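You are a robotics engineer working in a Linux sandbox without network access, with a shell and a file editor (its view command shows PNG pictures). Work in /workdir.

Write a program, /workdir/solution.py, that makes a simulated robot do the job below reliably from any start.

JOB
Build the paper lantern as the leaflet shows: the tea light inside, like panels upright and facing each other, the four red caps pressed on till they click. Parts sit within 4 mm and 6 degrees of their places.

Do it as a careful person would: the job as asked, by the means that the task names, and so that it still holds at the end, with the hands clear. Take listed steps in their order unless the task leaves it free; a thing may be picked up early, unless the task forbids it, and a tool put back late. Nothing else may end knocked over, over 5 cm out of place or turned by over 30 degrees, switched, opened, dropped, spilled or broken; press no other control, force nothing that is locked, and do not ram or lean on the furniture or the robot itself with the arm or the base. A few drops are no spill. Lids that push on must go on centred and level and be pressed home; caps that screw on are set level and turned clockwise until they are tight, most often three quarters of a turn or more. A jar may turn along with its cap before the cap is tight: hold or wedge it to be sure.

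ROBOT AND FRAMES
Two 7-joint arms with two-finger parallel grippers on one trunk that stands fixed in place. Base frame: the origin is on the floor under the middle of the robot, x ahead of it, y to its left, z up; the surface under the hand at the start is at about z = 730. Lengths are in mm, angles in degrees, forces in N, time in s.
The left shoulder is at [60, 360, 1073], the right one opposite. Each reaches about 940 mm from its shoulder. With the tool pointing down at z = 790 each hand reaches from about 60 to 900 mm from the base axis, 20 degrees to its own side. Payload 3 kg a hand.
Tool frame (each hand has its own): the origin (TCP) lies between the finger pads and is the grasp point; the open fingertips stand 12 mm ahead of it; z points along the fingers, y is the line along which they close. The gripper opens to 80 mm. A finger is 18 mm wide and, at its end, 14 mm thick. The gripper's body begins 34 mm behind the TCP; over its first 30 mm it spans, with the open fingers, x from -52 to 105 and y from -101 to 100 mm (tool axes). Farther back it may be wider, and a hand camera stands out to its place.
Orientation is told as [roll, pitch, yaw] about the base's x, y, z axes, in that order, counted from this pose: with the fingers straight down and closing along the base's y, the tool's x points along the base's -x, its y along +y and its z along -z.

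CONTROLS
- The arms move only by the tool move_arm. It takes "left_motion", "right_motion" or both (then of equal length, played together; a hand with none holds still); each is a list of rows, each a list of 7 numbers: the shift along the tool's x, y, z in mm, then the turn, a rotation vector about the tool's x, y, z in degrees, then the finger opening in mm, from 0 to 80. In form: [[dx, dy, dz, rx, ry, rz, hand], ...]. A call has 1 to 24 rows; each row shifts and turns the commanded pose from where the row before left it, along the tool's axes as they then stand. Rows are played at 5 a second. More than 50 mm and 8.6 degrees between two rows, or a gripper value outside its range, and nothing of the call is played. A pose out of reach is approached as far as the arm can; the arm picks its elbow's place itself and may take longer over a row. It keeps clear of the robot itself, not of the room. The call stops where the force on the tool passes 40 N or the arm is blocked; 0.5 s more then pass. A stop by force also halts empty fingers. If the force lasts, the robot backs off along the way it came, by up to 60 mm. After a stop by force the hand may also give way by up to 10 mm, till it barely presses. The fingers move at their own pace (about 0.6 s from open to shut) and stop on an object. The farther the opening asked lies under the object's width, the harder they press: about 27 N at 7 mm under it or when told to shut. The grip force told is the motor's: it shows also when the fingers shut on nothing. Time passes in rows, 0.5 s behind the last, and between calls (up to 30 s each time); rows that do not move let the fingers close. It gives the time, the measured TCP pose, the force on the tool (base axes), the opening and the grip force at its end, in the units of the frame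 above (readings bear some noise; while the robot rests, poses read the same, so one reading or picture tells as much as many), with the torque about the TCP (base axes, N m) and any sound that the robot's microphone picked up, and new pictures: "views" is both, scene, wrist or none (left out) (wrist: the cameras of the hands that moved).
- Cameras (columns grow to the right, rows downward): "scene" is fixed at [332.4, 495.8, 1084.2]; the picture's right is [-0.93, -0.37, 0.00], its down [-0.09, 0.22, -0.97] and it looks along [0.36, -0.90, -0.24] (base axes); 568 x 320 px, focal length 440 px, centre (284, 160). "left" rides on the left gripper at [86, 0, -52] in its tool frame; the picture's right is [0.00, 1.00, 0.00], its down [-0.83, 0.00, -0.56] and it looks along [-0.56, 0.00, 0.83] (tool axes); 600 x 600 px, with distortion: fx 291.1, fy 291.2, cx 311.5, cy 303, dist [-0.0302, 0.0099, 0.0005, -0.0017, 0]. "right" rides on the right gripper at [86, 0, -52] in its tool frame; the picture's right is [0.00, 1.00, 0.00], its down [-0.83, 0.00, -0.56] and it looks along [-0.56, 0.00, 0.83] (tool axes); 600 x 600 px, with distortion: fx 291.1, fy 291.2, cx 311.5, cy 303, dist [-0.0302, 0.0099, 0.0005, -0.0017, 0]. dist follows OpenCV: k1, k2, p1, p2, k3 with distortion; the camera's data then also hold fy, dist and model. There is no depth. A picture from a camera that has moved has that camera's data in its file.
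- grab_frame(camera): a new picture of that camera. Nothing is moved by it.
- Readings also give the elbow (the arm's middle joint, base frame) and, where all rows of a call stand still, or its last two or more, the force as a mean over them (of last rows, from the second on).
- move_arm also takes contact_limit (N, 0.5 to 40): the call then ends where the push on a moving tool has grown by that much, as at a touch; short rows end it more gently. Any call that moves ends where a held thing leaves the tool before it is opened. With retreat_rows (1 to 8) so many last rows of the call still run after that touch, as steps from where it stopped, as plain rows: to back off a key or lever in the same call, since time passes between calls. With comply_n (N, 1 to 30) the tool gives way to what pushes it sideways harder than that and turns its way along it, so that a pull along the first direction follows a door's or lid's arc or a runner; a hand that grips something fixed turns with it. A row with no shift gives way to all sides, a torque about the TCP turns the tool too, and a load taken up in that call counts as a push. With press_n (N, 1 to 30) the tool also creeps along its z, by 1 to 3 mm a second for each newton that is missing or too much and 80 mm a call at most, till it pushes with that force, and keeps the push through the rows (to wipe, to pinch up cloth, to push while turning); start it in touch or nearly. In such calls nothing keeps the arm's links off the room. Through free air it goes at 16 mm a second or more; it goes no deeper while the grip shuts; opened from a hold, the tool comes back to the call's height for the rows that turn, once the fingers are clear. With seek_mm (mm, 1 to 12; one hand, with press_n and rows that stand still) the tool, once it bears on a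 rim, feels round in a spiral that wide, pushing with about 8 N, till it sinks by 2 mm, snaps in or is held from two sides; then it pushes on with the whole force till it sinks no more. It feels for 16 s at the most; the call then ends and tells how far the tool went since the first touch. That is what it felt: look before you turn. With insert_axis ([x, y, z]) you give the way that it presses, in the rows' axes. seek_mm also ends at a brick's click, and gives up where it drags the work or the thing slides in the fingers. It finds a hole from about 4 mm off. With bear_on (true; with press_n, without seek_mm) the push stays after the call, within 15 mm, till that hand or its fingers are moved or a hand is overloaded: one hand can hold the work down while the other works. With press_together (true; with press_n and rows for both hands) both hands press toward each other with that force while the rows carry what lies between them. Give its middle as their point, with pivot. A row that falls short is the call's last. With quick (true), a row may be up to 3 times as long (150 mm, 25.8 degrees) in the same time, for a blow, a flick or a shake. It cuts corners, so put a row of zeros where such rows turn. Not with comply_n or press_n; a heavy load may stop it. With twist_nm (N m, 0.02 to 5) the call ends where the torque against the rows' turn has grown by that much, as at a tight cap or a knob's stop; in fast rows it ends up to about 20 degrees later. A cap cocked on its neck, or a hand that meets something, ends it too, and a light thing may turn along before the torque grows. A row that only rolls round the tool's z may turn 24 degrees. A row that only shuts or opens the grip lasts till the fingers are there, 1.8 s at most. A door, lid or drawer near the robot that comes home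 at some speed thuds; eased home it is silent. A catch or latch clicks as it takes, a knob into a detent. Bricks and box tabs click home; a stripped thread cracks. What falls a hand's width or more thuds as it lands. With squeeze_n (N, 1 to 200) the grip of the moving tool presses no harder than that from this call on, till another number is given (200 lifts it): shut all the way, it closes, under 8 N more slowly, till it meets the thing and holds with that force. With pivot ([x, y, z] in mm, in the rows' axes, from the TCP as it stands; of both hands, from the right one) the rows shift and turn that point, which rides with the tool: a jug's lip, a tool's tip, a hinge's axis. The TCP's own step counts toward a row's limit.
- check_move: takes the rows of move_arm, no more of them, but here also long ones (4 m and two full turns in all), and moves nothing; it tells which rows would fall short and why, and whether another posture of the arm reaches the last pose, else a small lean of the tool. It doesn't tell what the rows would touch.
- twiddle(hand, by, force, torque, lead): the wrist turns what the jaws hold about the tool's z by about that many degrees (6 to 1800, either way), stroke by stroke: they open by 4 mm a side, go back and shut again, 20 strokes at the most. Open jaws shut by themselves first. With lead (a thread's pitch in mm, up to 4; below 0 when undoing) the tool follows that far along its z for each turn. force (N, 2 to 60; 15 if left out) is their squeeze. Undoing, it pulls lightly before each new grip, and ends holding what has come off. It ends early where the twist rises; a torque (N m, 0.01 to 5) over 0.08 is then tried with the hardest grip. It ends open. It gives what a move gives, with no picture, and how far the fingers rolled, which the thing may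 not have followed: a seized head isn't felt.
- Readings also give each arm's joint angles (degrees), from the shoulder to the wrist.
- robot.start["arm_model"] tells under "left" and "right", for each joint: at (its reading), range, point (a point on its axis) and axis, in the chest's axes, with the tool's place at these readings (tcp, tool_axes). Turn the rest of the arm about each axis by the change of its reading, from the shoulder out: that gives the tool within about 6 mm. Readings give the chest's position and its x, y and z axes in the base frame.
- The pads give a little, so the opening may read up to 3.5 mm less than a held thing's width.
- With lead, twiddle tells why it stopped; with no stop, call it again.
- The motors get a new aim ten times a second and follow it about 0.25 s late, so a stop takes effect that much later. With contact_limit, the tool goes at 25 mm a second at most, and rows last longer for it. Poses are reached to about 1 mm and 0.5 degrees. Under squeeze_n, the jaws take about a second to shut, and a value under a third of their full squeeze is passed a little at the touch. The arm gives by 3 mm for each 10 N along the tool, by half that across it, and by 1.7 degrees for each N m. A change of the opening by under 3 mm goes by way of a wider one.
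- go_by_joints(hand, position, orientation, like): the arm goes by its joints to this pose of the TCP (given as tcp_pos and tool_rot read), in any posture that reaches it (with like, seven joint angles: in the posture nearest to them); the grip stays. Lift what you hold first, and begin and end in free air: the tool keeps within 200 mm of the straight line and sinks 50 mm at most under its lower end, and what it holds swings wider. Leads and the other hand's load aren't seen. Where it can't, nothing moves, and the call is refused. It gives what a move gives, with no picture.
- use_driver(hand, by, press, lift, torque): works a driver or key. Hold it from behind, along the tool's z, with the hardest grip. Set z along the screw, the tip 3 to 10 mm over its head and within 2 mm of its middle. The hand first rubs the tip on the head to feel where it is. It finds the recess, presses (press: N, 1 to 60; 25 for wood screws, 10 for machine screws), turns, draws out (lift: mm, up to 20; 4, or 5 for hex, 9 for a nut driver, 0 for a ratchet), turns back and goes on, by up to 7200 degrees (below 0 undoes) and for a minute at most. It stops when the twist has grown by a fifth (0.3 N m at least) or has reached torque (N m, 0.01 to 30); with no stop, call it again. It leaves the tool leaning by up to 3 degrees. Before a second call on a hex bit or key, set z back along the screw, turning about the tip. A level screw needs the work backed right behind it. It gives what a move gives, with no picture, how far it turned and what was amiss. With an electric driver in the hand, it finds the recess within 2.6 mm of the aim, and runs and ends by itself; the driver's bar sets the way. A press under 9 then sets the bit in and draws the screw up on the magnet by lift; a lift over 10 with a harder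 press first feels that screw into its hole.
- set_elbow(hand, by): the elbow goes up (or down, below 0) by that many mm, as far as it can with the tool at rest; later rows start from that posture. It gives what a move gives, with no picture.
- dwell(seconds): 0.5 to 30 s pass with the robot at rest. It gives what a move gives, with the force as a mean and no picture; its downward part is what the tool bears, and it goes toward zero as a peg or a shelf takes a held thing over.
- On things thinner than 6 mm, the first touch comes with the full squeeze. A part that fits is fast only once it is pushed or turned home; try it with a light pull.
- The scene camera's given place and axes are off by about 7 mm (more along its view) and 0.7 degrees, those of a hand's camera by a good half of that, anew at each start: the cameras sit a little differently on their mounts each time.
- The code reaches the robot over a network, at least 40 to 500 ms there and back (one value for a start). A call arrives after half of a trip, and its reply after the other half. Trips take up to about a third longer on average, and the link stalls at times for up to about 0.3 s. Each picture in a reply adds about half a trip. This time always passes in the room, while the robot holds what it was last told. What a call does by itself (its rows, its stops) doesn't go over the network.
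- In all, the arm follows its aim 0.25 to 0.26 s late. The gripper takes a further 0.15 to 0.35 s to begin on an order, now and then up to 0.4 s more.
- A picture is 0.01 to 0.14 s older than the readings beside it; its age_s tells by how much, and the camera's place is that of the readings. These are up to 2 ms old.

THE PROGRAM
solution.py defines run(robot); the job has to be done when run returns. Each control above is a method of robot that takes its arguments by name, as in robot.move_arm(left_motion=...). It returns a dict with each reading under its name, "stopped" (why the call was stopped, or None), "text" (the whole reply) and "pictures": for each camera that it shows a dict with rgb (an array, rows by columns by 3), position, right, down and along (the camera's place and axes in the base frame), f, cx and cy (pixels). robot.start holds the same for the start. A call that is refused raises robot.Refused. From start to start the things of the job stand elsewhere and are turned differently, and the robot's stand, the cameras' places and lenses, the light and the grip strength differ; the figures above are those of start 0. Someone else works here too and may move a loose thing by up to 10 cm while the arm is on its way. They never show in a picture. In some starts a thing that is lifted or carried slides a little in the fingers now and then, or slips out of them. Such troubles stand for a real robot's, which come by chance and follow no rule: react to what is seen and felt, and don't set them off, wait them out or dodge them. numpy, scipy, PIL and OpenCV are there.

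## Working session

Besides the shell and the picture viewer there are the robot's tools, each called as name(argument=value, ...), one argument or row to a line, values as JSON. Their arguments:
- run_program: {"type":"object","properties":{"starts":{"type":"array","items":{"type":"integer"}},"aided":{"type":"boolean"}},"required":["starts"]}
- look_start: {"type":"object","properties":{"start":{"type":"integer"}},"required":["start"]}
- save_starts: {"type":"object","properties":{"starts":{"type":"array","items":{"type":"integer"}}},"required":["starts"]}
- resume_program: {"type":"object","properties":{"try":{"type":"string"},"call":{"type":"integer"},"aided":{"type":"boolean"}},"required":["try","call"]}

Start 0 reads:
t: 0.0
left_tcp_pos: [624.3, -22.7, 1004.7]
left_tool_rot: [0.0, 0.0, 0.0]
left_wrist_force: [0.5, 0.0, -0.7]
left_wrist_torque: [0.01, 0.03, -0.02]
left_finger_gap: 80.3
left_gripper_force: 0.1
left_joint angles: [28.6, 26.9, 6.6, 91.1, -3.4, 62.2, 36.1]
left_elbow: [245.7, 246.2, 1318.8]
right_tcp_pos: [461.5, -475.3, 1013.2]
right_tool_rot: [0.0, 0.0, 0.0]
right_wrist_force: [0.3, 0.4, 0.2]
right_wrist_torque: [-0.03, -0.02, 0.0]
right_finger_gap: 80.1
right_gripper_force: 0.1
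right_joint angles: [-17.4, -18.1, 1.4, 147.3, 0.6, 50.8, -16.4]
right_elbow: [42.3, -350.2, 1397.9]
chest position: [-0.0, -0.1, 1073.1]
chest axes: [[1.0, 0.0, 0.0], [0.0, 1.0, 0.0], [0.0, 0.0, 1.0]]
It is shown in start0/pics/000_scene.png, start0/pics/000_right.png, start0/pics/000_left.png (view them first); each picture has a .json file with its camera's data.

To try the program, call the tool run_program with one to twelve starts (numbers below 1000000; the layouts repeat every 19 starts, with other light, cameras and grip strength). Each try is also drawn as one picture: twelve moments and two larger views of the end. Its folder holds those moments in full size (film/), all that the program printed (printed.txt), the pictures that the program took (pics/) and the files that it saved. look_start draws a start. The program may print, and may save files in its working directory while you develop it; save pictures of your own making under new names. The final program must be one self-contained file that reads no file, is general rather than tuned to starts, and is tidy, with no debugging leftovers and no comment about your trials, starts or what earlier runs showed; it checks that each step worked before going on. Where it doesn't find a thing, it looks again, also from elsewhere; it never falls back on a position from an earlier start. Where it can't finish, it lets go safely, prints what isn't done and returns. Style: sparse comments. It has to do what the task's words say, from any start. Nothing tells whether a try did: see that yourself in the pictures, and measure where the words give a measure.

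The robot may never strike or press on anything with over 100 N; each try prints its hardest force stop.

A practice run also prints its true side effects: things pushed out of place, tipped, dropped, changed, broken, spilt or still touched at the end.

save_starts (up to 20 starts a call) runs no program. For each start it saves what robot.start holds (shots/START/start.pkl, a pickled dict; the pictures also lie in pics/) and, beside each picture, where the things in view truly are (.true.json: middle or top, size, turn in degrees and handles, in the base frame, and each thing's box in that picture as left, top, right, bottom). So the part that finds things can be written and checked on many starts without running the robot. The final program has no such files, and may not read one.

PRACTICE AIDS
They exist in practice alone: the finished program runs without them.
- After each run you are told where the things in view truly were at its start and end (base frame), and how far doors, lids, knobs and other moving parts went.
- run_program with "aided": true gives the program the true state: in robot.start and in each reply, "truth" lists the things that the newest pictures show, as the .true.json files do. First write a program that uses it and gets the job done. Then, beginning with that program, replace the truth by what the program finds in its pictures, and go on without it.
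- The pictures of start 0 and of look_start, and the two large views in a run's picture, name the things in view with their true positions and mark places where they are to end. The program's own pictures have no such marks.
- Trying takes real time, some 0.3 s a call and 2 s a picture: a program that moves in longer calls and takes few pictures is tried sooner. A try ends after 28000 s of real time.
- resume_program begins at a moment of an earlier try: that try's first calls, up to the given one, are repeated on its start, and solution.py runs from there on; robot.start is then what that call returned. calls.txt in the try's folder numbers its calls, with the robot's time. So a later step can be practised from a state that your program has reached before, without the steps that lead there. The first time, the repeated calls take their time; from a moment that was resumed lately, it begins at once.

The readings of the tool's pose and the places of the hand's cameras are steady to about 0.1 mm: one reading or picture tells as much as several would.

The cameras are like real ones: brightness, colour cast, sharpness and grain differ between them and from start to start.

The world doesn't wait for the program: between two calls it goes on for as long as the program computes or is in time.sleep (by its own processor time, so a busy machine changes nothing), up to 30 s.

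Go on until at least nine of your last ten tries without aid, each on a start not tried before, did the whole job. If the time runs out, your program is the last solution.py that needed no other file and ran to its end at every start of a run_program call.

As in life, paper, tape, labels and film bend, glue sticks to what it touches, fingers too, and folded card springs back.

```bash
cd /workdir; ls -laR . | head -50; cat start0/pics/*.json; nproc; free -g; python3 -c "import cv2, numpy, scipy; print(cv2.__version__, numpy.__version__, scipy.__version__)"
```

```text
.:
total 16
drwxr-xr-x  4 agent agent 4096 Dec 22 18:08 .
drwxr-xr-x 22 root  root  4096 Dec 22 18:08 ..
drwxr-xr-x  2 agent agent 4096 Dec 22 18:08 pics
drwxr-xr-x  3 agent agent 4096 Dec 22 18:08 start0

./pics:
total 8
drwxr-xr-x 2 agent agent 4096 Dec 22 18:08 .
drwxr-xr-x 4 agent agent 4096 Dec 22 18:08 ..

./start0:
total 12
drwxr-xr-x 3 agent agent 4096 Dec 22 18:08 .
drwxr-xr-x 4 agent agent 4096 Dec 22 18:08 ..
drwxr-xr-x 2 agent agent 4096 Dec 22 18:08 pics

./start0/pics:
total 1100
drwxr-xr-x 2 agent agent   4096 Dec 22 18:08 .
drwxr-xr-x 3 agent agent   4096 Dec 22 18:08 ..
-rw-r--r-- 1 agent agent    271 Jan  1  1970 000_left.json
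-rw-r--r-- 1 agent agent 427771 Jan  1  1970 000_left.png
-rw-r--r-- 1 agent agent    274 Jan  1  1970 000_right.json
-rw-r--r-- 1 agent agent 406640 Jan  1  1970 000_right.png
-rw-r--r-- 1 agent agent    196 Jan  1  1970 000_scene.json
-rw-r--r-- 1 agent agent 262713 Jan  1  1970 000_scene.png
{"position": [538.2, -23.0, 1057.1], "right": [-0.0005, 1.0, 0.0015], "down": [0.8266, -0.0005, 0.563], "along": [0.563, 0.0014, -0.8266], "f": 291.1, "cx": 311.5, "cy": 303.0, "fy": 291.2, "dist": [-0.0302, 0.0099, 0.0005, -0.0017, 0], "model": "radial", "age_s": 0.022}{"position": [374.6, -475.6, 1065.3], "right": [-0.0005, 1.0, 0.0012], "down": [0.8267, -0.0002, 0.5627], "along": [0.5627, 0.0013, -0.8267], "f": 291.1, "cx": 311.5, "cy": 303.0, "fy": 291.2, "dist": [-0.0302, 0.0099, 0.0005, -0.0017, 0], "model": "radial", "age_s": 0.048}{"position": [332.4, 495.8, 1084.2], "right": [-0.9284, -0.3716, 0.0], "down": [-0.0879, 0.2195, -0.9717], "along": [0.3611, -0.9021, -0.2364], "f": 439.6, "cx": 284.0, "cy": 160.0, "age_s": 0.07}2
               total        used        free      shared  buff/cache   available
Mem:               3           0           3           0           0           3
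Swap:              0           0           0
4.12.0 2.3.5 1.16.1
```

View /workdir/start0/pics/000_scene.png

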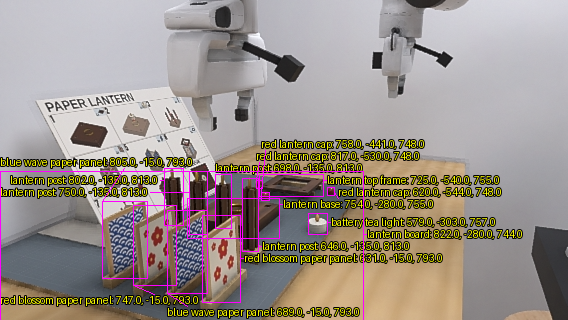

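View /workdir/start0/pics/000_left.png

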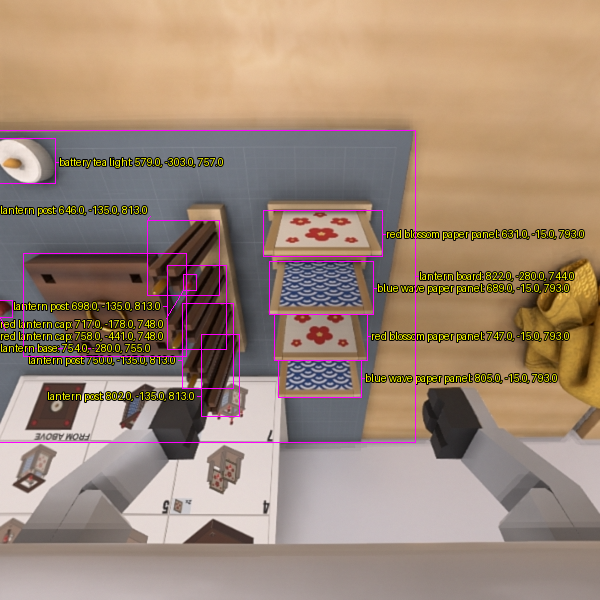

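View /workdir/start0/pics/000_right.png

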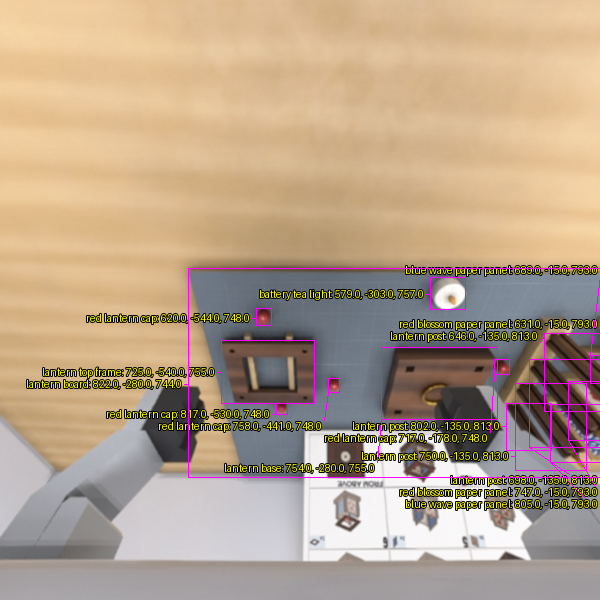

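save_starts(
  starts=[0,1,2,3,4,5,6,7,8,9,10,11,12,13,14,15,16,17,18],
)

```text
shots/0: start.pkl, pics/000_scene.true.json, pics/000_right.true.json, pics/000_left.true.json
shots/1: start.pkl, pics/000_scene.true.json, pics/000_right.true.json, pics/000_left.true.json
shots/2: start.pkl, pics/000_scene.true.json, pics/000_right.true.json, pics/000_left.true.json
shots/3: start.pkl, pics/000_scene.true.json, pics/000_right.true.json, pics/000_left.true.json
shots/4: start.pkl, pics/000_scene.true.json, pics/000_right.true.json, pics/000_left.true.json
shots/5: start.pkl, pics/000_scene.true.json, pics/000_right.true.json, pics/000_left.true.json
shots/6: start.pkl, pics/000_scene.true.json, pics/000_right.true.json, pics/000_left.true.json
shots/7: start.pkl, pics/000_scene.true.json, pics/000_right.true.json, pics/000_left.true.json
shots/8: start.pkl, pics/000_scene.true.json, pics/000_right.true.json, pics/000_left.true.json
shots/9: start.pkl, pics/000_scene.true.json, pics/000_right.true.json, pics/000_left.true.json
shots/10: start.pkl, pics/000_scene.true.json, pics/000_right.true.json, pics/000_left.true.json
shots/11: start.pkl, pics/000_scene.true.json, pics/000_right.true.json, pics/000_left.true.json
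shots/12: start.pkl, pics/000_scene.true.json, pics/000_right.true.json, pics/000_left.true.json
shots/13: start.pkl, pics/000_scene.true.json, pics/000_right.true.json, pics/000_left.true.json
shots/14: start.pkl, pics/000_scene.true.json, pics/000_right.true.json, pics/000_left.true.json
shots/15: start.pkl, pics/000_scene.true.json, pics/000_right.true.json, pics/000_left.true.json
shots/16: start.pkl, pics/000_scene.true.json, pics/000_right.true.json, pics/000_left.true.json
shots/17: start.pkl, pics/000_scene.true.json, pics/000_right.true.json, pics/000_left.true.json
shots/18: start.pkl, pics/000_scene.true.json, pics/000_right.true.json, pics/000_left.true.json
```

```bash
cd /workdir; ls -la shots/0 shots/0/pics; cat shots/0/pics/000_right.true.json; echo; python3 -c "
import pickle
d=pickle.load(open('shots/0/start.pkl','rb'))
for k,v in d.items():
    if k=='pictures':
        for c,p in v.items(): print(c,{a:(b.shape if a=='rgb' else b) for a,b in p.items()})
    else: print(k,repr(v))
"
```

```text
shots/0:
total 2660
drwxr-xr-x  3 agent agent    4096 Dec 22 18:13 .
drwxr-xr-x 21 agent agent    4096 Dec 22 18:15 ..
drwxr-xr-x  2 agent agent    4096 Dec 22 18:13 pics
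-rw-r--r--  1 agent agent 2710140 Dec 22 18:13 start.pkl

shots/0/pics:
total 1088
drwxr-xr-x 2 agent agent   4096 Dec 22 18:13 .
drwxr-xr-x 3 agent agent   4096 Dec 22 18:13 ..
-rw-r--r-- 1 agent agent    271 Jan  1  1970 000_left.json
-rw-r--r-- 1 agent agent 426726 Jan  1  1970 000_left.png
-rw-r--r-- 1 agent agent   2752 Jan  1  1970 000_left.true.json
-rw-r--r-- 1 agent agent    274 Jan  1  1970 000_right.json
-rw-r--r-- 1 agent agent 399073 Jan  1  1970 000_right.png
-rw-r--r-- 1 agent agent   2845 Jan  1  1970 000_right.true.json
-rw-r--r-- 1 agent agent    196 Jan  1  1970 000_scene.json
-rw-r--r-- 1 agent agent 246609 Jan  1  1970 000_scene.png
-rw-r--r-- 1 agent agent   2814 Jan  1  1970 000_scene.true.json
{"time_s": 0.0, "things": [{"name": "battery tea light", "centre": [579.0, -303.0, 757.0], "size": [38.0, 38.0, 36.0], "yaw": 91.0, "tilt": 0, "foot_top_z": [739.0, 775.0], "box": [430, 277, 465, 309]}, {"name": "lantern post", "centre": [646.0, -135.0, 813.0], "size": [20.0, 20.0, 147.0], "yaw": -90.0, "tilt": 0, "foot_top_z": [739.0, 886.0], "box": [544, 333, 622, 411]}, {"name": "lantern post", "centre": [698.0, -135.0, 813.0], "size": [20.0, 20.0, 147.0], "yaw": -90.0, "tilt": 0, "foot_top_z": [739.0, 886.0], "box": [529, 359, 610, 447]}, {"name": "lantern post", "centre": [750.0, -135.0, 813.0], "size": [20.0, 20.0, 147.0], "yaw": -90.0, "tilt": 0, "foot_top_z": [739.0, 886.0], "box": [515, 383, 586, 470]}, {"name": "lantern post", "centre": [802.0, -135.0, 813.0], "size": [20.0, 20.0, 147.0], "yaw": -90.0, "tilt": 0, "foot_top_z": [739.0, 886.0], "box": [506, 403, 551, 450]}, {"name": "red blossom paper panel", "centre": [631.0, -15.0, 793.0], "size": [94.0, 4.0, 109.0], "yaw": -90.0, "tilt": 2, "foot_top_z": [739.0, 848.0], "box": [608, 325, 622, 339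]}, {"name": "red blossom paper panel", "centre": [747.0, -15.0, 793.0], "size": [94.0, 4.0, 109.0], "yaw": -90.0, "tilt": 2, "foot_top_z": [739.0, 848.0], "box": [568, 381, 622, 440]}, {"name": "blue wave paper panel", "centre": [689.0, -15.0, 793.0], "size": [94.0, 4.0, 109.0], "yaw": -90.0, "tilt": 2, "foot_top_z": [739.0, 848.0], "box": [590, 355, 622, 383]}, {"name": "blue wave paper panel", "centre": [805.0, -15.0, 793.0], "size": [94.0, 4.0, 109.0], "yaw": -90.0, "tilt": 2, "foot_top_z": [739.0, 848.0], "box": [550, 404, 621, 462]}, {"name": "lantern top frame", "centre": [725.0, -540.0, 755.0], "size": [132.0, 132.0, 8.0], "yaw": -90.0, "tilt": 0, "foot_top_z": [751.0, 759.0], "box": [221, 340, 314, 403]}, {"name": "red lantern cap", "centre": [717.0, -178.0, 748.0], "size": [18.0, 18.0, 18.0], "yaw": -175.0, "tilt": 0, "foot_top_z": [739.0, 757.0], "box": [494, 359, 509, 374]}, {"name": "red lantern cap", "centre": [817.0, -530.0, 748.0], "size": [18.0, 18.0, 18.0], "yaw": 94.0, "tilt": 0, "foot_top_z": [739.0, 757.0], "box": [276, 403, 287, 414]}, {"name": "red lantern cap", "centre": [758.0, -441.0, 748.0], "size": [18.0, 18.0, 18.0], "yaw": 86.0, "tilt": 0, "foot_top_z": [739.0, 757.0], "box": [328, 378, 339, 392]}, {"name": "red lantern cap", "centre": [620.0, -544.0, 748.0], "size": [18.0, 18.0, 18.0], "yaw": -69.0, "tilt": 0, "foot_top_z": [739.0, 757.0], "box": [256, 308, 271, 325]}, {"name": "lantern base", "centre": [754.0, -280.0, 755.0], "size": [144.0, 144.0, 33.0], "yaw": -90.0, "tilt": 0, "foot_top_z": [739.0, 772.0], "box": [381, 347, 497, 419]}, {"name": "lantern board", "centre": [822.0, -280.0, 744.0], "size": [710.0, 535.0, 29.0], "yaw": -90.0, "tilt": 0, "foot_top_z": [730.0, 759.0], "box": [188, 268, 622, 477]}]}
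stopped None
text 't: 0.0\nleft_tcp_pos: [624.3, -22.7, 1004.7]\nleft_tool_rot: [0.0, 0.0, 0.0]\nleft_wrist_force: [0.5, 0.0, -0.7]\nleft_wrist_torque: [0.01, 0.03, -0.02]\nleft_finger_gap: 80.3\nleft_gripper_force: 0.1\nleft_joint angles: [28.6, 26.9, 6.6, 91.1, -3.4, 62.2, 36.1]\nleft_elbow: [245.7, 246.2, 1318.8]\nright_tcp_pos: [461.5, -475.3, 1013.2]\nright_tool_rot: [0.0, 0.0, 0.0]\nright_wrist_force: [0.3, 0.4, 0.2]\nright_wrist_torque: [-0.03, -0.02, 0.0]\nright_finger_gap: 80.1\nright_gripper_force: 0.1\nright_joint angles: [-17.4, -18.1, 1.4, 147.3, 0.6, 50.8, -16.4]\nright_elbow: [42.3, -350.2, 1397.9]\nchest position: [-0.0, -0.1, 1073.1]\nchest axes: [[1.0, 0.0, 0.0], [0.0, 1.0, 0.0], [0.0, 0.0, 1.0]]'
t 0.0
left_tcp_pos [624.3, -22.7, 1004.7]
left_tool_rot [0.0, 0.0, 0.0]
left_wrist_force [0.5, 0.0, -0.7]
left_wrist_torque [0.01, 0.03, -0.02]
left_finger_gap 80.3
left_gripper_force 0.1
left_joint angles [28.6, 26.9, 6.6, 91.1, -3.4, 62.2, 36.1]
left_elbow [245.7, 246.2, 1318.8]
right_tcp_pos [461.5, -475.3, 1013.2]
right_tool_rot [0.0, 0.0, 0.0]
right_wrist_force [0.3, 0.4, 0.2]
right_wrist_torque [-0.03, -0.02, 0.0]
right_finger_gap 80.1
right_gripper_force 0.1
right_joint angles [-17.4, -18.1, 1.4, 147.3, 0.6, 50.8, -16.4]
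right_elbow [42.3, -350.2, 1397.9]
chest position [-0.0, -0.1, 1073.1]
chest axes [[1.0, 0.0, 0.0], [0.0, 1.0, 0.0], [0.0, 0.0, 1.0]]
scene {'position': array([ 332.4,  495.8, 1084.2]), 'right': array([-0.9284, -0.3716,  0.    ]), 'down': array([-0.0879,  0.2195, -0.9717]), 'along': array([ 0.3611, -0.9021, -0.2364]), 'f': 439.6, 'cx': 284.0, 'cy': 160.0, 'age_s': 0.07, 'rgb': (320, 568, 3)}
right {'position': array([ 374.6, -475.6, 1065.3]), 'right': array([-5.0e-04,  1.0e+00,  1.2e-03]), 'down': array([ 8.267e-01, -2.000e-04,  5.627e-01]), 'along': array([ 0.5627,  0.0013, -0.8267]), 'f': 291.1, 'cx': 311.5, 'cy': 303.0, 'fy': 291.2, 'dist': array([-0.0302,  0.0099,  0.0005, -0.0017,  0.    ]), 'model': 'radial', 'age_s': 0.048, 'rgb': (600, 600, 3)}
left {'position': array([ 538.2,  -23. , 1057.1]), 'right': array([-5.0e-04,  1.0e+00,  1.5e-03]), 'down': array([ 8.266e-01, -5.000e-04,  5.630e-01]), 'along': array([ 0.563 ,  0.0014, -0.8266]), 'f': 291.1, 'cx': 311.5, 'cy': 303.0, 'fy': 291.2, 'dist': array([-0.0302,  0.0099,  0.0005, -0.0017,  0.    ]), 'model': 'radial', 'age_s': 0.022, 'rgb': (600, 600, 3)}
arm_model {'left': {'at': [28.63, 26.87, 6.63, 91.13, -3.38, 62.2, 36.13], 'range': [[-164.0, 164.0], [-99.0, 99.0], [-164.0, 164.0], [6.0, 174.0], [-164.0, 164.0], [-33.0, 179.0], [-209.0, 119.0]], 'point': [[60.0, 360.0, 0.0], [60.0, 360.0, 0.0], [185.3, 291.6, 281.9], [244.9, 248.2, 244.9], [553.2, 29.2, 138.6], [553.2, 29.2, 138.6], [624.3, -22.7, 31.6]], 'axis': [[0.0, 0.0, -1.0], [0.4791, 0.8778, 0.0], [-0.3967, 0.2165, -0.8921], [0.5664, 0.8225, -0.0522], [-0.7145, 0.5216, 0.4664], [0.5896, 0.8077, 0.0], [0.0001, -0.0001, 1.0]], 'slides': [False, False, False, False, False, False, False], 'tcp': [624.3, -22.7, -68.4], 'tool_axes': [[-1.0, 0.0, 0.0001], [0.0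, 1.0, 0.0001], [-0.0001, 0.0001, -1.0]]}, 'right': {'at': [-17.42, -18.12, 1.39, 147.31, 0.56, 50.81, -16.45], 'range': [[-164.0, 164.0], [-99.0, 99.0], [-164.0, 164.0], [6.0, 174.0], [-164.0, 164.0], [-33.0, 179.0], [-209.0, 119.0]], 'point': [[60.0, -360.0, 0.0], [60.0, -360.0, 0.0], [-33.8, -330.6, 300.3], [41.6, -352.1, 326.0], [377.3, -450.4, 147.2], [377.3, -450.4, 147.2], [461.7, -475.3, 40.2]], 'axis': [[0.0, 0.0, 1.0], [0.2993, 0.9542, 0.0], [-0.2967, 0.0931, 0.9504], [0.2772, 0.9608, -0.0076], [0.7432, -0.2194, -0.632], [0.2831, 0.9591, 0.0], [-0.0002, 0.0001, -1.0]], 'slides': [False, False, False, False, False, False, False], 'tcp': [461.6, -475.3, -59.8], 'tool_axes': [[-1.0, 0.0, 0.0002], [0.0, 1.0, 0.0001], [-0.0002, 0.0001, -1.0]]}}
```

```bash
cd /workdir; mkdir -p tmp; cat > tmp/list.py <<'E'
import json,pickle,glob
for s in range(19):
    d=pickle.load(open(f'shots/{s}/start.pkl','rb'))
    T={}
    for c in ['scene','left','right']:
        for t in json.load(open(f'shots/{s}/pics/000_{c}.true.json'))['things']:
            T[(t['name'],tuple(t['centre']))]=t
    print('==',s,d['left_tcp_pos'],d['left_tool_rot'],d['right_tcp_pos'],d['right_tool_rot'],d['chest position'], d['scene']['position'])
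    by={}
    for (n,c),t in sorted(T.items()):
        by.setdefault((n,tuple(t['size'])),[]).append('(%d,%d,%d|%d)'%(*c,t['yaw']))
    for n,v in by.items(): print('  ',n[0],[int(a) for a in n[1]],' '.join(v))
E
python3 tmp/list.py
```

```text
Traceback (most recent call last):
  File "/workdir/tmp/list.py", line 8, in <module>
    print('==',s,d['left_tcp_pos'],d['left_tool_rot'],d['right_tcp_pos'],d['right_tool_rot'],d['chest position'], d['scene']['position'])
                                                                                                                  ~^^^^^^^^^
KeyError: 'scene'
```

```bash
cd /workdir; python3 -c "
import cv2,numpy as np
ims=[cv2.imread(f'shots/{s}/pics/000_scene.png') for s in range(12)]
cv2.imwrite('tmp/a.png',np.vstack([np.hstack(ims[i*3:i*3+3]) for i in range(4)]))
"
```

```text
(no output)
```

View /workdir/tmp/a.png

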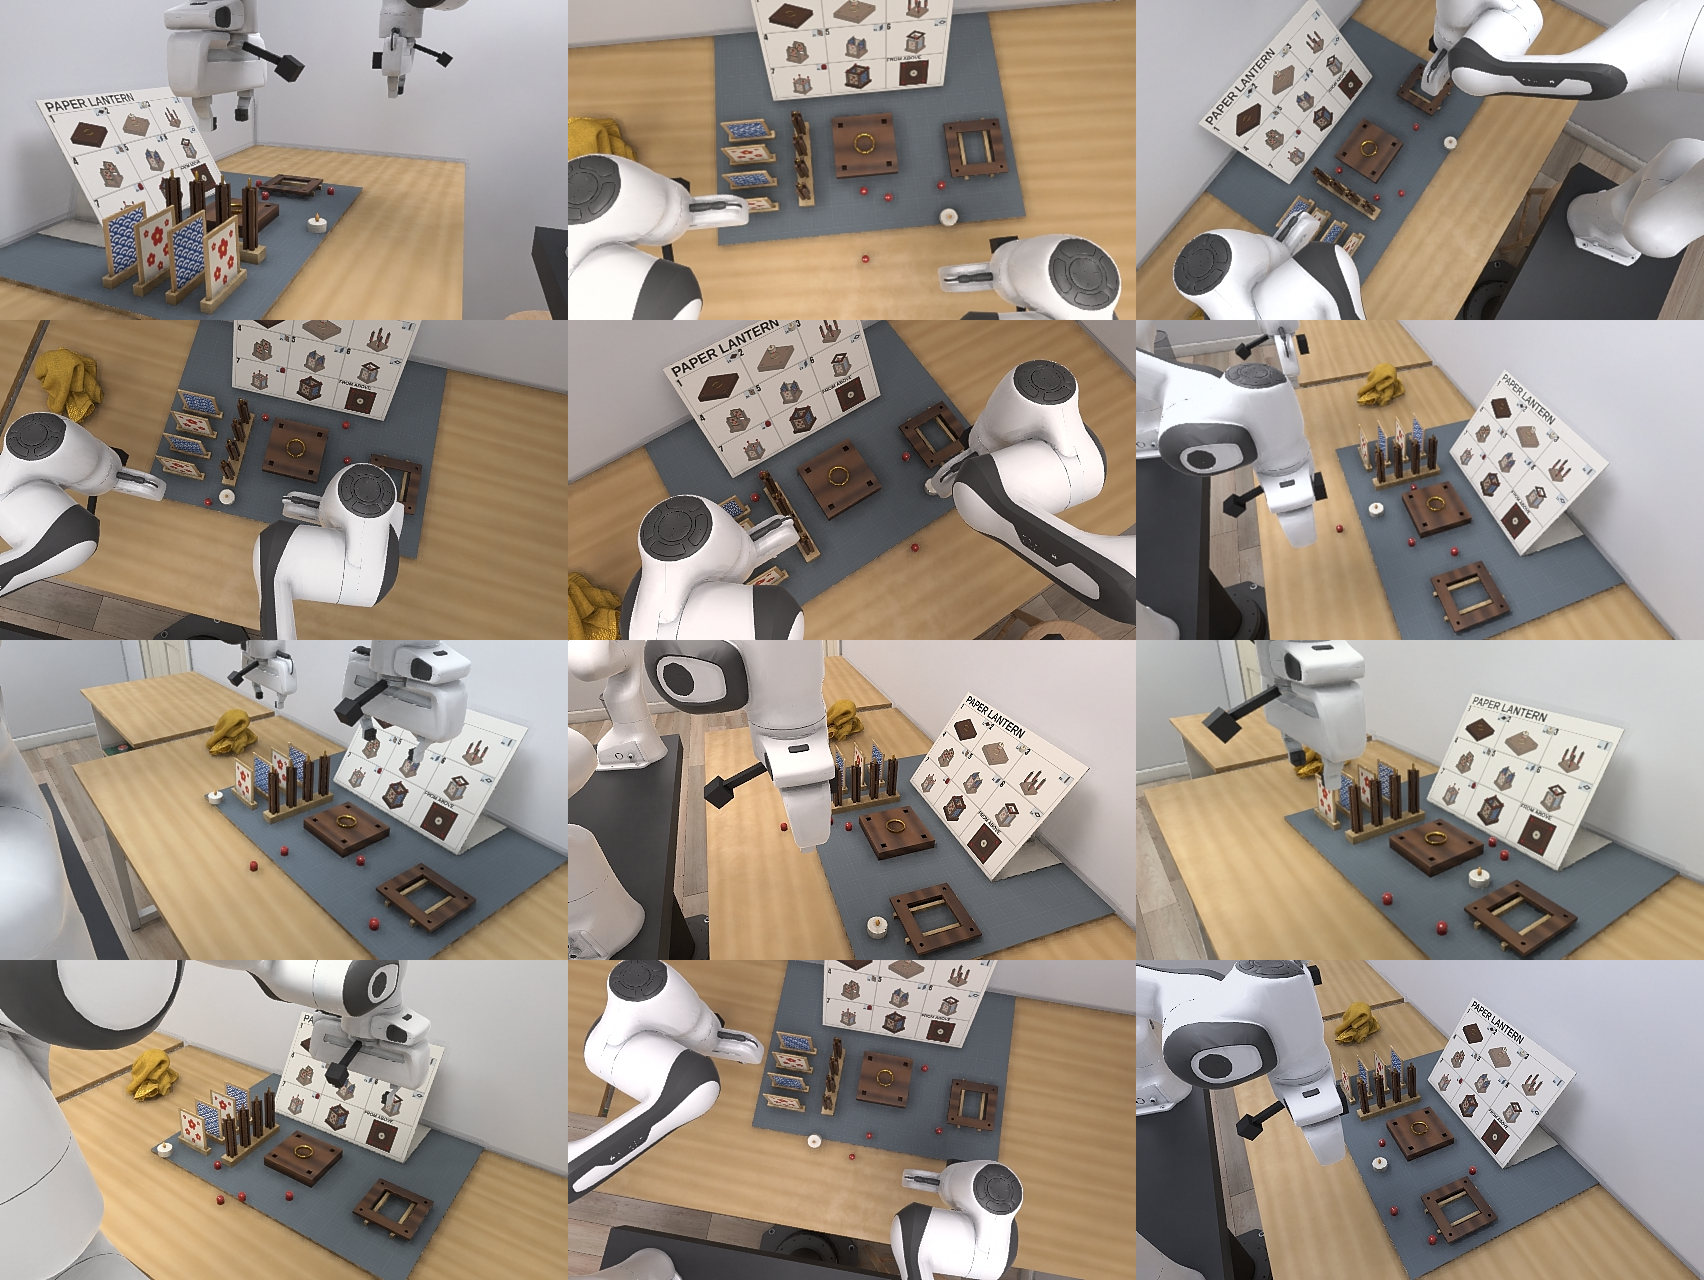

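```bash
cd /workdir; sed -i "s/d\['scene'\]/d['pictures']['scene']/" tmp/list.py; python3 tmp/list.py
```

```text
== 0 [624.3, -22.7, 1004.7] [0.0, 0.0, 0.0] [461.5, -475.3, 1013.2] [0.0, 0.0, 0.0] [-0.0, -0.1, 1073.1] [ 332.4  495.8 1084.2]
   battery tea light [38, 38, 36] (579,-303,757|91)
   blue wave paper panel [94, 4, 109] (689,-15,793|-90) (805,-15,793|-90)
   lantern base [144, 144, 33] (754,-280,755|-90)
   lantern board [710, 535, 29] (822,-280,744|-90)
   lantern post [20, 20, 147] (646,-135,813|-90) (698,-135,813|-90) (750,-135,813|-90) (802,-135,813|-90)
   lantern top frame [132, 132, 8] (725,-540,755|-90)
   red blossom paper panel [94, 4, 109] (631,-15,793|-90) (747,-15,793|-90)
   red lantern cap [18, 18, 18] (620,-544,748|-69) (717,-178,748|-175) (758,-441,748|86) (817,-530,748|94)
== 1 [517.9, 118.2, 1068.8] [0.0, 0.0, 0.0] [395.7, -356.9, 1021.4] [0.0, 0.0, 0.0] [0.0, 0.0, 1073.0] [ 420.6 -136.2 1755. ]
   battery tea light [38, 38, 36] (518,-354,757|106)
   blue wave paper panel [94, 4, 109] (639,85,793|-90) (755,85,793|-90)
   lantern base [144, 144, 33] (705,-180,755|-90)
   lantern post [20, 20, 147] (597,-35,813|-90) (649,-35,813|-90) (701,-35,813|-90) (753,-35,813|-90)
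   lantern top frame [132, 132, 8] (675,-440,755|-90)
   red blossom paper panel [94, 4, 109] (581,85,793|-90) (697,85,793|-90)
   red lantern cap [18, 18, 18] (443,-156,739|17) (577,-223,748|44) (594,-349,748|144) (597,-168,748|-22)
== 2 [613.2, 152.2, 1052.8] [0.0, 0.0, 0.0] [573.4, -376.5, 1056.0] [0.0, 0.0, 0.0] [-0.1, 0.1, 1073.0] [ 407.8   19.5 1744.6]
   battery tea light [38, 38, 36] (516,-330,757|-146)
   blue wave paper panel [94, 4, 109] (639,85,793|-90) (755,85,793|-90)
   lantern base [144, 144, 33] (705,-180,755|-90)
   lantern board [710, 535, 29] (772,-180,744|-90)
   lantern post [20, 20, 147] (597,-35,813|-90) (649,-35,813|-90) (701,-35,813|-90) (753,-35,813|-90)
   lantern top frame [132, 132, 8] (675,-440,755|-90)
   red blossom paper panel [94, 4, 109] (581,85,793|-90) (697,85,793|-90)
   red lantern cap [18, 18, 18] (555,-125,748|-119) (607,-76,748|-144) (631,-319,748|74) (746,-82,748|-113)
== 3 [528.8, 121.5, 992.6] [0.0, 0.0, 0.0] [553.5, -298.5, 1008.9] [0.0, 0.0, 0.0] [0.1, 0.3, 1072.8] [ 427.5 -221.  1745.7]
   battery tea light [38, 38, 36] (593,-40,757|-176)
   blue wave paper panel [94, 4, 109] (689,85,793|-90) (805,85,793|-90)
   lantern base [144, 144, 33] (754,-180,755|-90)
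   lantern board [710, 535, 29] (822,-180,744|-90)
   lantern post [20, 20, 147] (646,-35,813|-90) (698,-35,813|-90) (750,-35,813|-90) (802,-35,813|-90)
   lantern top frame [132, 132, 8] (725,-440,755|-90)
   red blossom paper panel [94, 4, 109] (631,85,793|-90) (747,85,793|-90)
   red lantern cap [18, 18, 18] (570,4,748|-85) (761,-317,748|37) (827,-81,748|34) (856,-294,748|124)
== 4 [568.6, -26.3, 1023.9] [0.0, 0.0, 0.0] [507.5, -450.9, 1006.7] [0.0, 0.0, 0.1] [-0.1, 0.0, 1073.0] [ 400.8 -113.6 1717.3]
   battery tea light [38, 38, 36] (571,-456,757|-20)
   blue wave paper panel [94, 4, 109] (639,-15,793|-90) (755,-15,793|-90)
   lantern base [144, 144, 33] (705,-280,755|-90)
   lantern board [710, 535, 29] (772,-280,744|-90)
   lantern post [20, 20, 147] (597,-135,813|-90) (649,-135,813|-90) (701,-135,813|-90) (753,-135,813|-90)
   lantern top frame [132, 132, 8] (675,-540,755|-90)
   red blossom paper panel [94, 4, 109] (581,-15,793|-90) (697,-15,793|-90)
   red lantern cap [18, 18, 18] (476,-340,739|25) (668,-447,748|67) (771,-92,748|95) (810,-133,748|-63)
== 5 [478.9, 78.0, 1049.2] [0.0, 0.0, 0.0] [428.3, -348.5, 989.5] [0.0, 0.0, 0.0] [0.0, 0.1, 1073.0] [ 464.9 -815.1 1507.3]
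   battery tea light [38, 38, 36] (603,-179,757|-76)
   blue wave paper panel [94, 4, 109] (689,35,793|-90) (805,35,793|-90)
   lantern base [144, 144, 33] (755,-230,755|-90)
   lantern post [20, 20, 147] (647,-85,813|-90) (699,-85,813|-90) (751,-85,813|-90) (803,-85,813|-90)
   lantern top frame [132, 132, 8] (725,-490,755|-90)
   red blossom paper panel [94, 4, 109] (631,35,793|-90) (747,35,793|-90)
   red lantern cap [18, 18, 18] (497,-196,739|95) (656,-309,748|146) (728,-134,748|16) (745,-372,748|-115)
== 6 [684.8, 116.8, 990.4] [0.0, 0.0, 0.0] [577.0, -392.6, 1077.1] [0.0, 0.0, 0.0] [-0.0, -0.1, 1073.1] [ 103.1 -795.8 1335.4]
   battery tea light [38, 38, 36] (517,126,757|-123)
   blue wave paper panel [94, 4, 109] (639,85,793|-90) (755,85,793|-90)
   lantern base [144, 144, 33] (705,-180,755|-90)
   lantern board [710, 535, 29] (772,-180,744|-90)
   lantern post [20, 20, 147] (597,-35,813|-90) (649,-35,813|-90) (701,-35,813|-90) (753,-35,813|-90)
   lantern top frame [132, 132, 8] (675,-440,755|-90)
   red blossom paper panel [94, 4, 109] (581,85,793|-90) (697,85,793|-90)
   red lantern cap [18, 18, 18] (460,-162,739|4) (537,-166,748|25) (548,-433,748|103) (652,-287,748|-80)
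== 7 [519.4, -3.0, 1091.4] [0.0, 0.0, 0.0] [434.1, -530.5, 1050.0] [0.0, 0.0, 0.0] [-0.0, -0.0, 1073.2] [ 377.8 -954.2 1384.5]
   battery tea light [38, 38, 36] (562,-527,757|-31)
   blue wave paper panel [94, 4, 109] (639,-15,793|-90) (755,-15,793|-90)
   lantern post [20, 20, 147] (597,-135,813|-90) (649,-135,813|-90) (701,-135,813|-90) (753,-135,813|-90)
   lantern top frame [132, 132, 8] (675,-540,755|-90)
   red blossom paper panel [94, 4, 109] (581,-15,793|-90) (697,-15,793|-90)
   red lantern cap [18, 18, 18] (444,-159,739|-77) (513,-196,748|-158) (561,-184,748|131) (601,-221,748|121)
== 8 [667.7, 42.0, 986.7] [0.0, 0.0, 0.0] [436.6, -383.3, 1052.0] [0.0, 0.0, 0.0] [-0.1, -0.1, 1072.9] [ 230.4 -865.1 1238.1]
   battery tea light [38, 38, 36] (746,-371,757|-124)
   blue wave paper panel [94, 4, 109] (689,35,793|-90) (805,35,793|-90)
   lantern base [144, 144, 33] (755,-230,755|-90)
   lantern board [710, 535, 29] (822,-230,744|-90)
   lantern post [20, 20, 147] (647,-85,813|-90) (699,-85,813|-90) (751,-85,813|-90) (803,-85,813|-90)
   lantern top frame [132, 132, 8] (725,-490,755|-90)
   red blossom paper panel [94, 4, 109] (631,35,793|-90) (747,35,793|-90)
   red lantern cap [18, 18, 18] (576,-314,748|168) (605,-431,748|86) (848,-341,748|94) (867,-288,748|53)
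== 9 [407.0, 596.0, 997.8] [0.0, 0.0, 0.0] [576.4, -379.6, 1079.6] [0.0, 0.0, 0.0] [-0.0, 0.1, 1073.1] [ -19.7 -656.1 1446.2]
   battery tea light [38, 38, 36] (517,128,757|31)
   blue wave paper panel [94, 4, 109] (639,85,793|-90) (755,85,793|-90)
   lantern base [144, 144, 33] (705,-180,755|-90)
   lantern board [710, 535, 29] (772,-180,744|-90)
   lantern post [20, 20, 147] (597,-35,813|-90) (649,-35,813|-90) (701,-35,813|-90) (753,-35,813|-90)
   lantern top frame [132, 132, 8] (675,-440,755|-90)
   red blossom paper panel [94, 4, 109] (581,85,793|-90) (697,85,793|-90)
   red lantern cap [18, 18, 18] (477,-105,739|0) (507,-145,748|-143) (556,-22,748|-106) (574,-230,748|14)
== 10 [603.8, 170.1, 1077.5] [0.0, 0.0, 0.0] [427.7, -336.6, 983.7] [0.0, 0.0, 0.0] [0.1, -0.2, 1072.8] [ 405.5 -139.9 1775.2]
   battery tea light [38, 38, 36] (492,-13,753|-41)
   blue wave paper panel [94, 4, 109] (639,85,793|-90) (755,85,793|-90)
   lantern base [144, 144, 33] (705,-180,755|-90)
   lantern post [20, 20, 147] (597,-35,813|-90) (649,-35,813|-90) (701,-35,813|-90) (753,-35,813|-90)
   lantern top frame [132, 132, 8] (675,-440,755|-90)
   red blossom paper panel [94, 4, 109] (581,85,793|-90) (697,85,793|-90)
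   red lantern cap [18, 18, 18] (469,-125,739|47) (536,-163,748|-40) (584,-357,748|-60) (761,-291,748|157)
== 11 [516.7, 100.7, 1062.3] [0.0, 0.0, 0.0] [426.8, -360.9, 1048.1] [0.0, 0.0, 0.0] [0.1, 0.1, 1073.1] [ 400.7 -786.7 1485.1]
   battery tea light [38, 38, 36] (560,-235,757|31)
   blue wave paper panel [94, 4, 109] (639,85,793|-90) (755,85,793|-90)
   lantern base [144, 144, 33] (705,-180,755|-90)
   lantern post [20, 20, 147] (597,-35,813|-90) (649,-35,813|-90) (701,-35,813|-90) (753,-35,813|-90)
   lantern top frame [132, 132, 8] (675,-440,755|-90)
   red blossom paper panel [94, 4, 109] (581,85,793|-90) (697,85,793|-90)
   red lantern cap [18, 18, 18] (538,-375,748|-145) (584,-480,748|26) (596,-164,748|-32) (768,-360,748|-125)
== 12 [584.1, 128.9, 1079.9] [0.0, 0.0, 0.0] [526.6, -332.0, 1030.1] [0.0, 0.0, 0.0] [-0.1, 0.0, 1073.1] [ 477.9 -805.7 1566. ]
   battery tea light [38, 38, 36] (537,-39,752|-2)
   blue wave paper panel [94, 4, 109] (689,35,793|-90) (805,35,793|-90)
   lantern base [144, 144, 33] (754,-230,755|-90)
   lantern board [710, 535, 29] (822,-230,744|-90)
   lantern post [20, 20, 147] (646,-85,813|-90) (698,-85,813|-90) (750,-85,813|-90) (802,-85,813|-90)
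   lantern top frame [132, 132, 8] (725,-490,755|-90)
   red blossom paper panel [94, 4, 109] (631,35,793|-90) (747,35,793|-90)
   red lantern cap [18, 18, 18] (583,-392,748|33) (619,-419,748|175) (815,-530,748|102) (850,-353,748|-46)
== 13 [688.9, 119.1, 1089.3] [0.0, 0.0, 0.0] [434.5, -321.0, 1080.0] [0.0, 0.0, 0.0] [-0.0, -0.1, 1072.9] [ 336.5 -146.9 1761.2]
   battery tea light [38, 38, 36] (513,114,757|-114)
   blue wave paper panel [94, 4, 109] (639,85,793|-90) (755,85,793|-90)
   lantern base [144, 144, 33] (705,-180,755|-90)
   lantern post [20, 20, 147] (597,-35,813|-90) (649,-35,813|-90) (701,-35,813|-90) (753,-35,813|-90)
   lantern top frame [132, 132, 8] (675,-440,755|-90)
   red blossom paper panel [94, 4, 109] (581,85,793|-90) (697,85,793|-90)
   red lantern cap [18, 18, 18] (445,-197,739|168) (514,-269,748|152) (519,-184,748|44) (638,-283,748|121)
== 14 [529.2, 130.4, 1008.1] [0.0, 0.0, 0.0] [560.4, -375.9, 1015.7] [0.0, 0.0, 0.0] [0.1, 0.1, 1072.8] [ 184.5  935.  1303.3]
   battery tea light [38, 38, 36] (411,-31,748|-77)
   blue wave paper panel [94, 4, 109] (639,85,793|-90) (755,85,793|-90)
   lantern base [144, 144, 33] (705,-180,755|-90)
   lantern board [710, 535, 29] (772,-180,744|-90)
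   lantern post [20, 20, 147] (597,-35,813|-90) (649,-35,813|-90) (701,-35,813|-90) (753,-35,813|-90)
   lantern top frame [132, 132, 8] (675,-440,755|-90)
   red blossom paper panel [94, 4, 109] (581,85,793|-90) (697,85,793|-90)
   red lantern cap [18, 18, 18] (519,-126,748|-81) (552,-96,748|172) (590,-118,748|17) (715,-346,748|156)
== 15 [520.8, 98.2, 1005.0] [0.0, 0.0, 0.1] [459.3, -372.4, 1088.1] [0.0, 0.0, 0.0] [-0.0, 0.1, 1073.0] [ 310.1 -813.1 1342.3]
   battery tea light [38, 38, 36] (687,-324,757|60)
   blue wave paper panel [94, 4, 109] (639,85,793|-90) (755,85,793|-90)
   lantern base [144, 144, 33] (705,-180,755|-90)
   lantern post [20, 20, 147] (597,-35,813|-90) (649,-35,813|-90) (701,-35,813|-90) (753,-35,813|-90)
   lantern top frame [132, 132, 8] (675,-440,755|-90)
   red blossom paper panel [94, 4, 109] (581,85,793|-90) (697,85,793|-90)
   red lantern cap [18, 18, 18] (582,-109,748|-177) (596,-265,748|-179) (788,-441,748|10) (815,-126,748|23)
== 16 [625.5, -2.8, 1020.3] [0.0, 0.0, 0.0] [406.7, -414.4, 983.2] [0.0, 0.0, 0.1] [-0.0, -0.1, 1073.0] [ 365.6 -760.9 1602. ]
   battery tea light [38, 38, 36] (520,-352,757|-7)
   blue wave paper panel [94, 4, 109] (639,-15,793|-90) (755,-15,793|-90)
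   lantern base [144, 144, 33] (705,-280,755|-90)
   lantern board [710, 535, 29] (772,-280,744|-90)
   lantern post [20, 20, 147] (597,-135,813|-90) (649,-135,813|-90) (701,-135,813|-90) (753,-135,813|-90)
   lantern top frame [132, 132, 8] (675,-540,755|-90)
   red blossom paper panel [94, 4, 109] (581,-15,793|-90) (697,-15,793|-90)
   red lantern cap [18, 18, 18] (518,-437,748|136) (577,-532,748|-90) (673,-183,748|154) (751,-449,748|-46)
== 17 [623.7, 113.9, 991.2] [0.0, 0.0, 0.0] [528.4, -346.8, 1015.8] [0.0, 0.0, 0.0] [0.0, 0.0, 1072.8] [ 453.  -114.6 1714. ]
   battery tea light [38, 38, 36] (790,-379,757|-106)
   blue wave paper panel [94, 4, 109] (639,85,793|-90) (755,85,793|-90)
   lantern base [144, 144, 33] (705,-180,755|-90)
   lantern board [710, 535, 29] (772,-180,744|-90)
   lantern post [20, 20, 147] (597,-35,813|-90) (649,-35,813|-90) (701,-35,813|-90) (753,-35,813|-90)
   lantern top frame [132, 132, 8] (675,-440,755|-90)
   red blossom paper panel [94, 4, 109] (581,85,793|-90) (697,85,793|-90)
   red lantern cap [18, 18, 18] (445,-222,739|-134) (491,-153,739|-92) (569,-87,748|48) (796,-68,748|-33)
== 18 [429.5, 559.1, 1015.8] [0.0, 0.0, 0.0] [484.3, -336.9, 1043.7] [0.0, 0.0, 0.0] [0.1, -0.1, 1072.9] [ 386.5 -797.2 1530.6]
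   battery tea light [38, 38, 36] (515,-187,748|-18)
   blue wave paper panel [94, 4, 109] (689,85,793|-90) (805,85,793|-90)
   lantern base [144, 144, 33] (754,-180,755|-90)
   lantern post [20, 20, 147] (646,-35,813|-90) (698,-35,813|-90) (750,-35,813|-90) (802,-35,813|-90)
   lantern top frame [132, 132, 8] (725,-440,755|-90)
   red blossom paper panel [94, 4, 109] (631,85,793|-90) (747,85,793|-90)
   red lantern cap [18, 18, 18] (585,-309,748|22) (655,-289,748|45) (668,-80,748|-109) (809,-73,748|-10)
```

```bash
cd /workdir; cat > tmp/lib0.py <<'E'
import numpy as np, pickle, math
from scipy.spatial.transform import Rotation as Rot
R0=np.diag([-1.,1.,-1.])
def rpy(r,p,y): return Rot.from_euler('xyz',[r,p,y],degrees=True).as_matrix()@R0
class B:
    def __init__(s,robot):
        s.r=robot; s.last=robot.start; s.n=0
        s.g={h:min(80,s.last[h+'_finger_gap']) for h in('left','right')}
    def pose(s,h):
        return np.array(s.last[h+'_tcp_pos']),rpy(*s.last[h+'_tool_rot'])
    def rows(s,h,p,R,g,step=40,ang=8):
        p0,Ra=s.pose(h); p=np.array(p,float)
        rv=Rot.from_matrix(Ra.T@R).as_rotvec(degrees=True)
        n=max(1,int(math.ceil(max(np.linalg.norm(p-p0)/step,np.linalg.norm(rv)/ang))))
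        out=[];Rc=Ra
        for i in range(n):
            out.append([*(Rc.T@((p-p0)/n)),*(rv/n),g]); Rc=Rc@Rot.from_rotvec(rv/n,degrees=True).as_matrix()
        return [[float(v) for v in r] for r in out]
    def go(s,h,p,R,g=None,step=40,hold=0,**kw):
        if g is not None: s.g[h]=g
        rows=s.rows(h,p,R,s.g[h],step)+[[0,0,0,0,0,0,s.g[h]]]*hold
        while rows:
            s.last=s.r.move_arm(**{h+'_motion':rows[:24]},**kw); rows=rows[24:]
            if s.last['stopped']: break
        L=s.last
        print(h,'t',L['t'],'want',np.round(p,1),'got',L[h+'_tcp_pos'],L[h+'_tool_rot'],'F',L[h+'_wrist_force'],'gap',L[h+'_finger_gap'],L[h+'_gripper_force'],L['stopped'],L.get('sound',''))
        return L
    def snap(s,h,name):
        d=s.r.grab_frame(camera=h)
        pickle.dump(d,open(name+'.pkl','wb'))
        return d
E
cat tmp/lib0.py > solution.py; cat >> solution.py <<'E'
def run(robot):
    b=B(robot)
    bx,by=705,-180
    b.go('left',[450,300,1050],rpy(0,0,0))
    print(b.last['text'])
    b.go('right',[bx+30,by,1050],rpy(0,-10,0)); d=b.snap('right','leaf1'); print(d.keys(), d['text'])
    b.go('right',[bx+90,by+60,1000],rpy(0,-15,0)); b.snap('right','leaf2')
    b.go('right',[bx+90,by-60,1000],rpy(0,-15,0)); b.snap('right','leaf3')
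    b.go('right',[bx+80,by-60,930],rpy(0,-15,0)); b.snap('right','leaf4')
    b.go('right',[bx-40,by,1000],rpy(0,0,0)); b.snap('right','over1')
    b.go('right',[bx,by,950],rpy(0,0,0)); b.snap('right','base1')
    b.go('right',[bx-30,by-20,860],rpy(0,0,0)); b.snap('right','base2')
    b.go('right',[bx-50,by-260,860],rpy(0,0,0)); b.snap('right','frame1')
    b.go('right',[bx-130,by-260,800],rpy(0,-20,0)); b.snap('right','frame2')
    b.go('right',[518,-354,800],rpy(0,0,0)); b.snap('right','tea1')
    b.go('right',[594,-349,790],rpy(0,0,0)); b.snap('right','cap1')
    b.go('right',[450,-400,1000],rpy(0,0,0))
    b.go('left',[597,-35,1000],rpy(0,0,0))
    b.go('left',[597,-35,915],rpy(0,0,0)); b.snap('left','post1')
    b.go('left',[540,-35,890],rpy(0,0,0)); b.snap('left','post2')
    b.go('left',[520,-35,930],rpy(0,0,0))
    b.go('left',[581,85,930],rpy(0,0,0));b.snap('left','panel1')
    b.go('left',[530,85,860],rpy(0,-10,0));b.snap('left','panel2')
    b.go('left',[530,85,930],rpy(0,0,0))
    b.go('left',[581,85,930],rpy(0,0,-90));
    b.go('left',[581,85,880],rpy(0,0,-90));b.snap('left','panel3')
    b.go('left',[581,85,930],rpy(0,0,-90))
    b.go('left',[649,-35,930],rpy(0,0,-90));b.snap('left','post3')
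    b.go('left',[649,-35,905],rpy(0,0,-90));b.snap('left','post4')
    print(b.last['text'])
E
```

```text
(no output)
```

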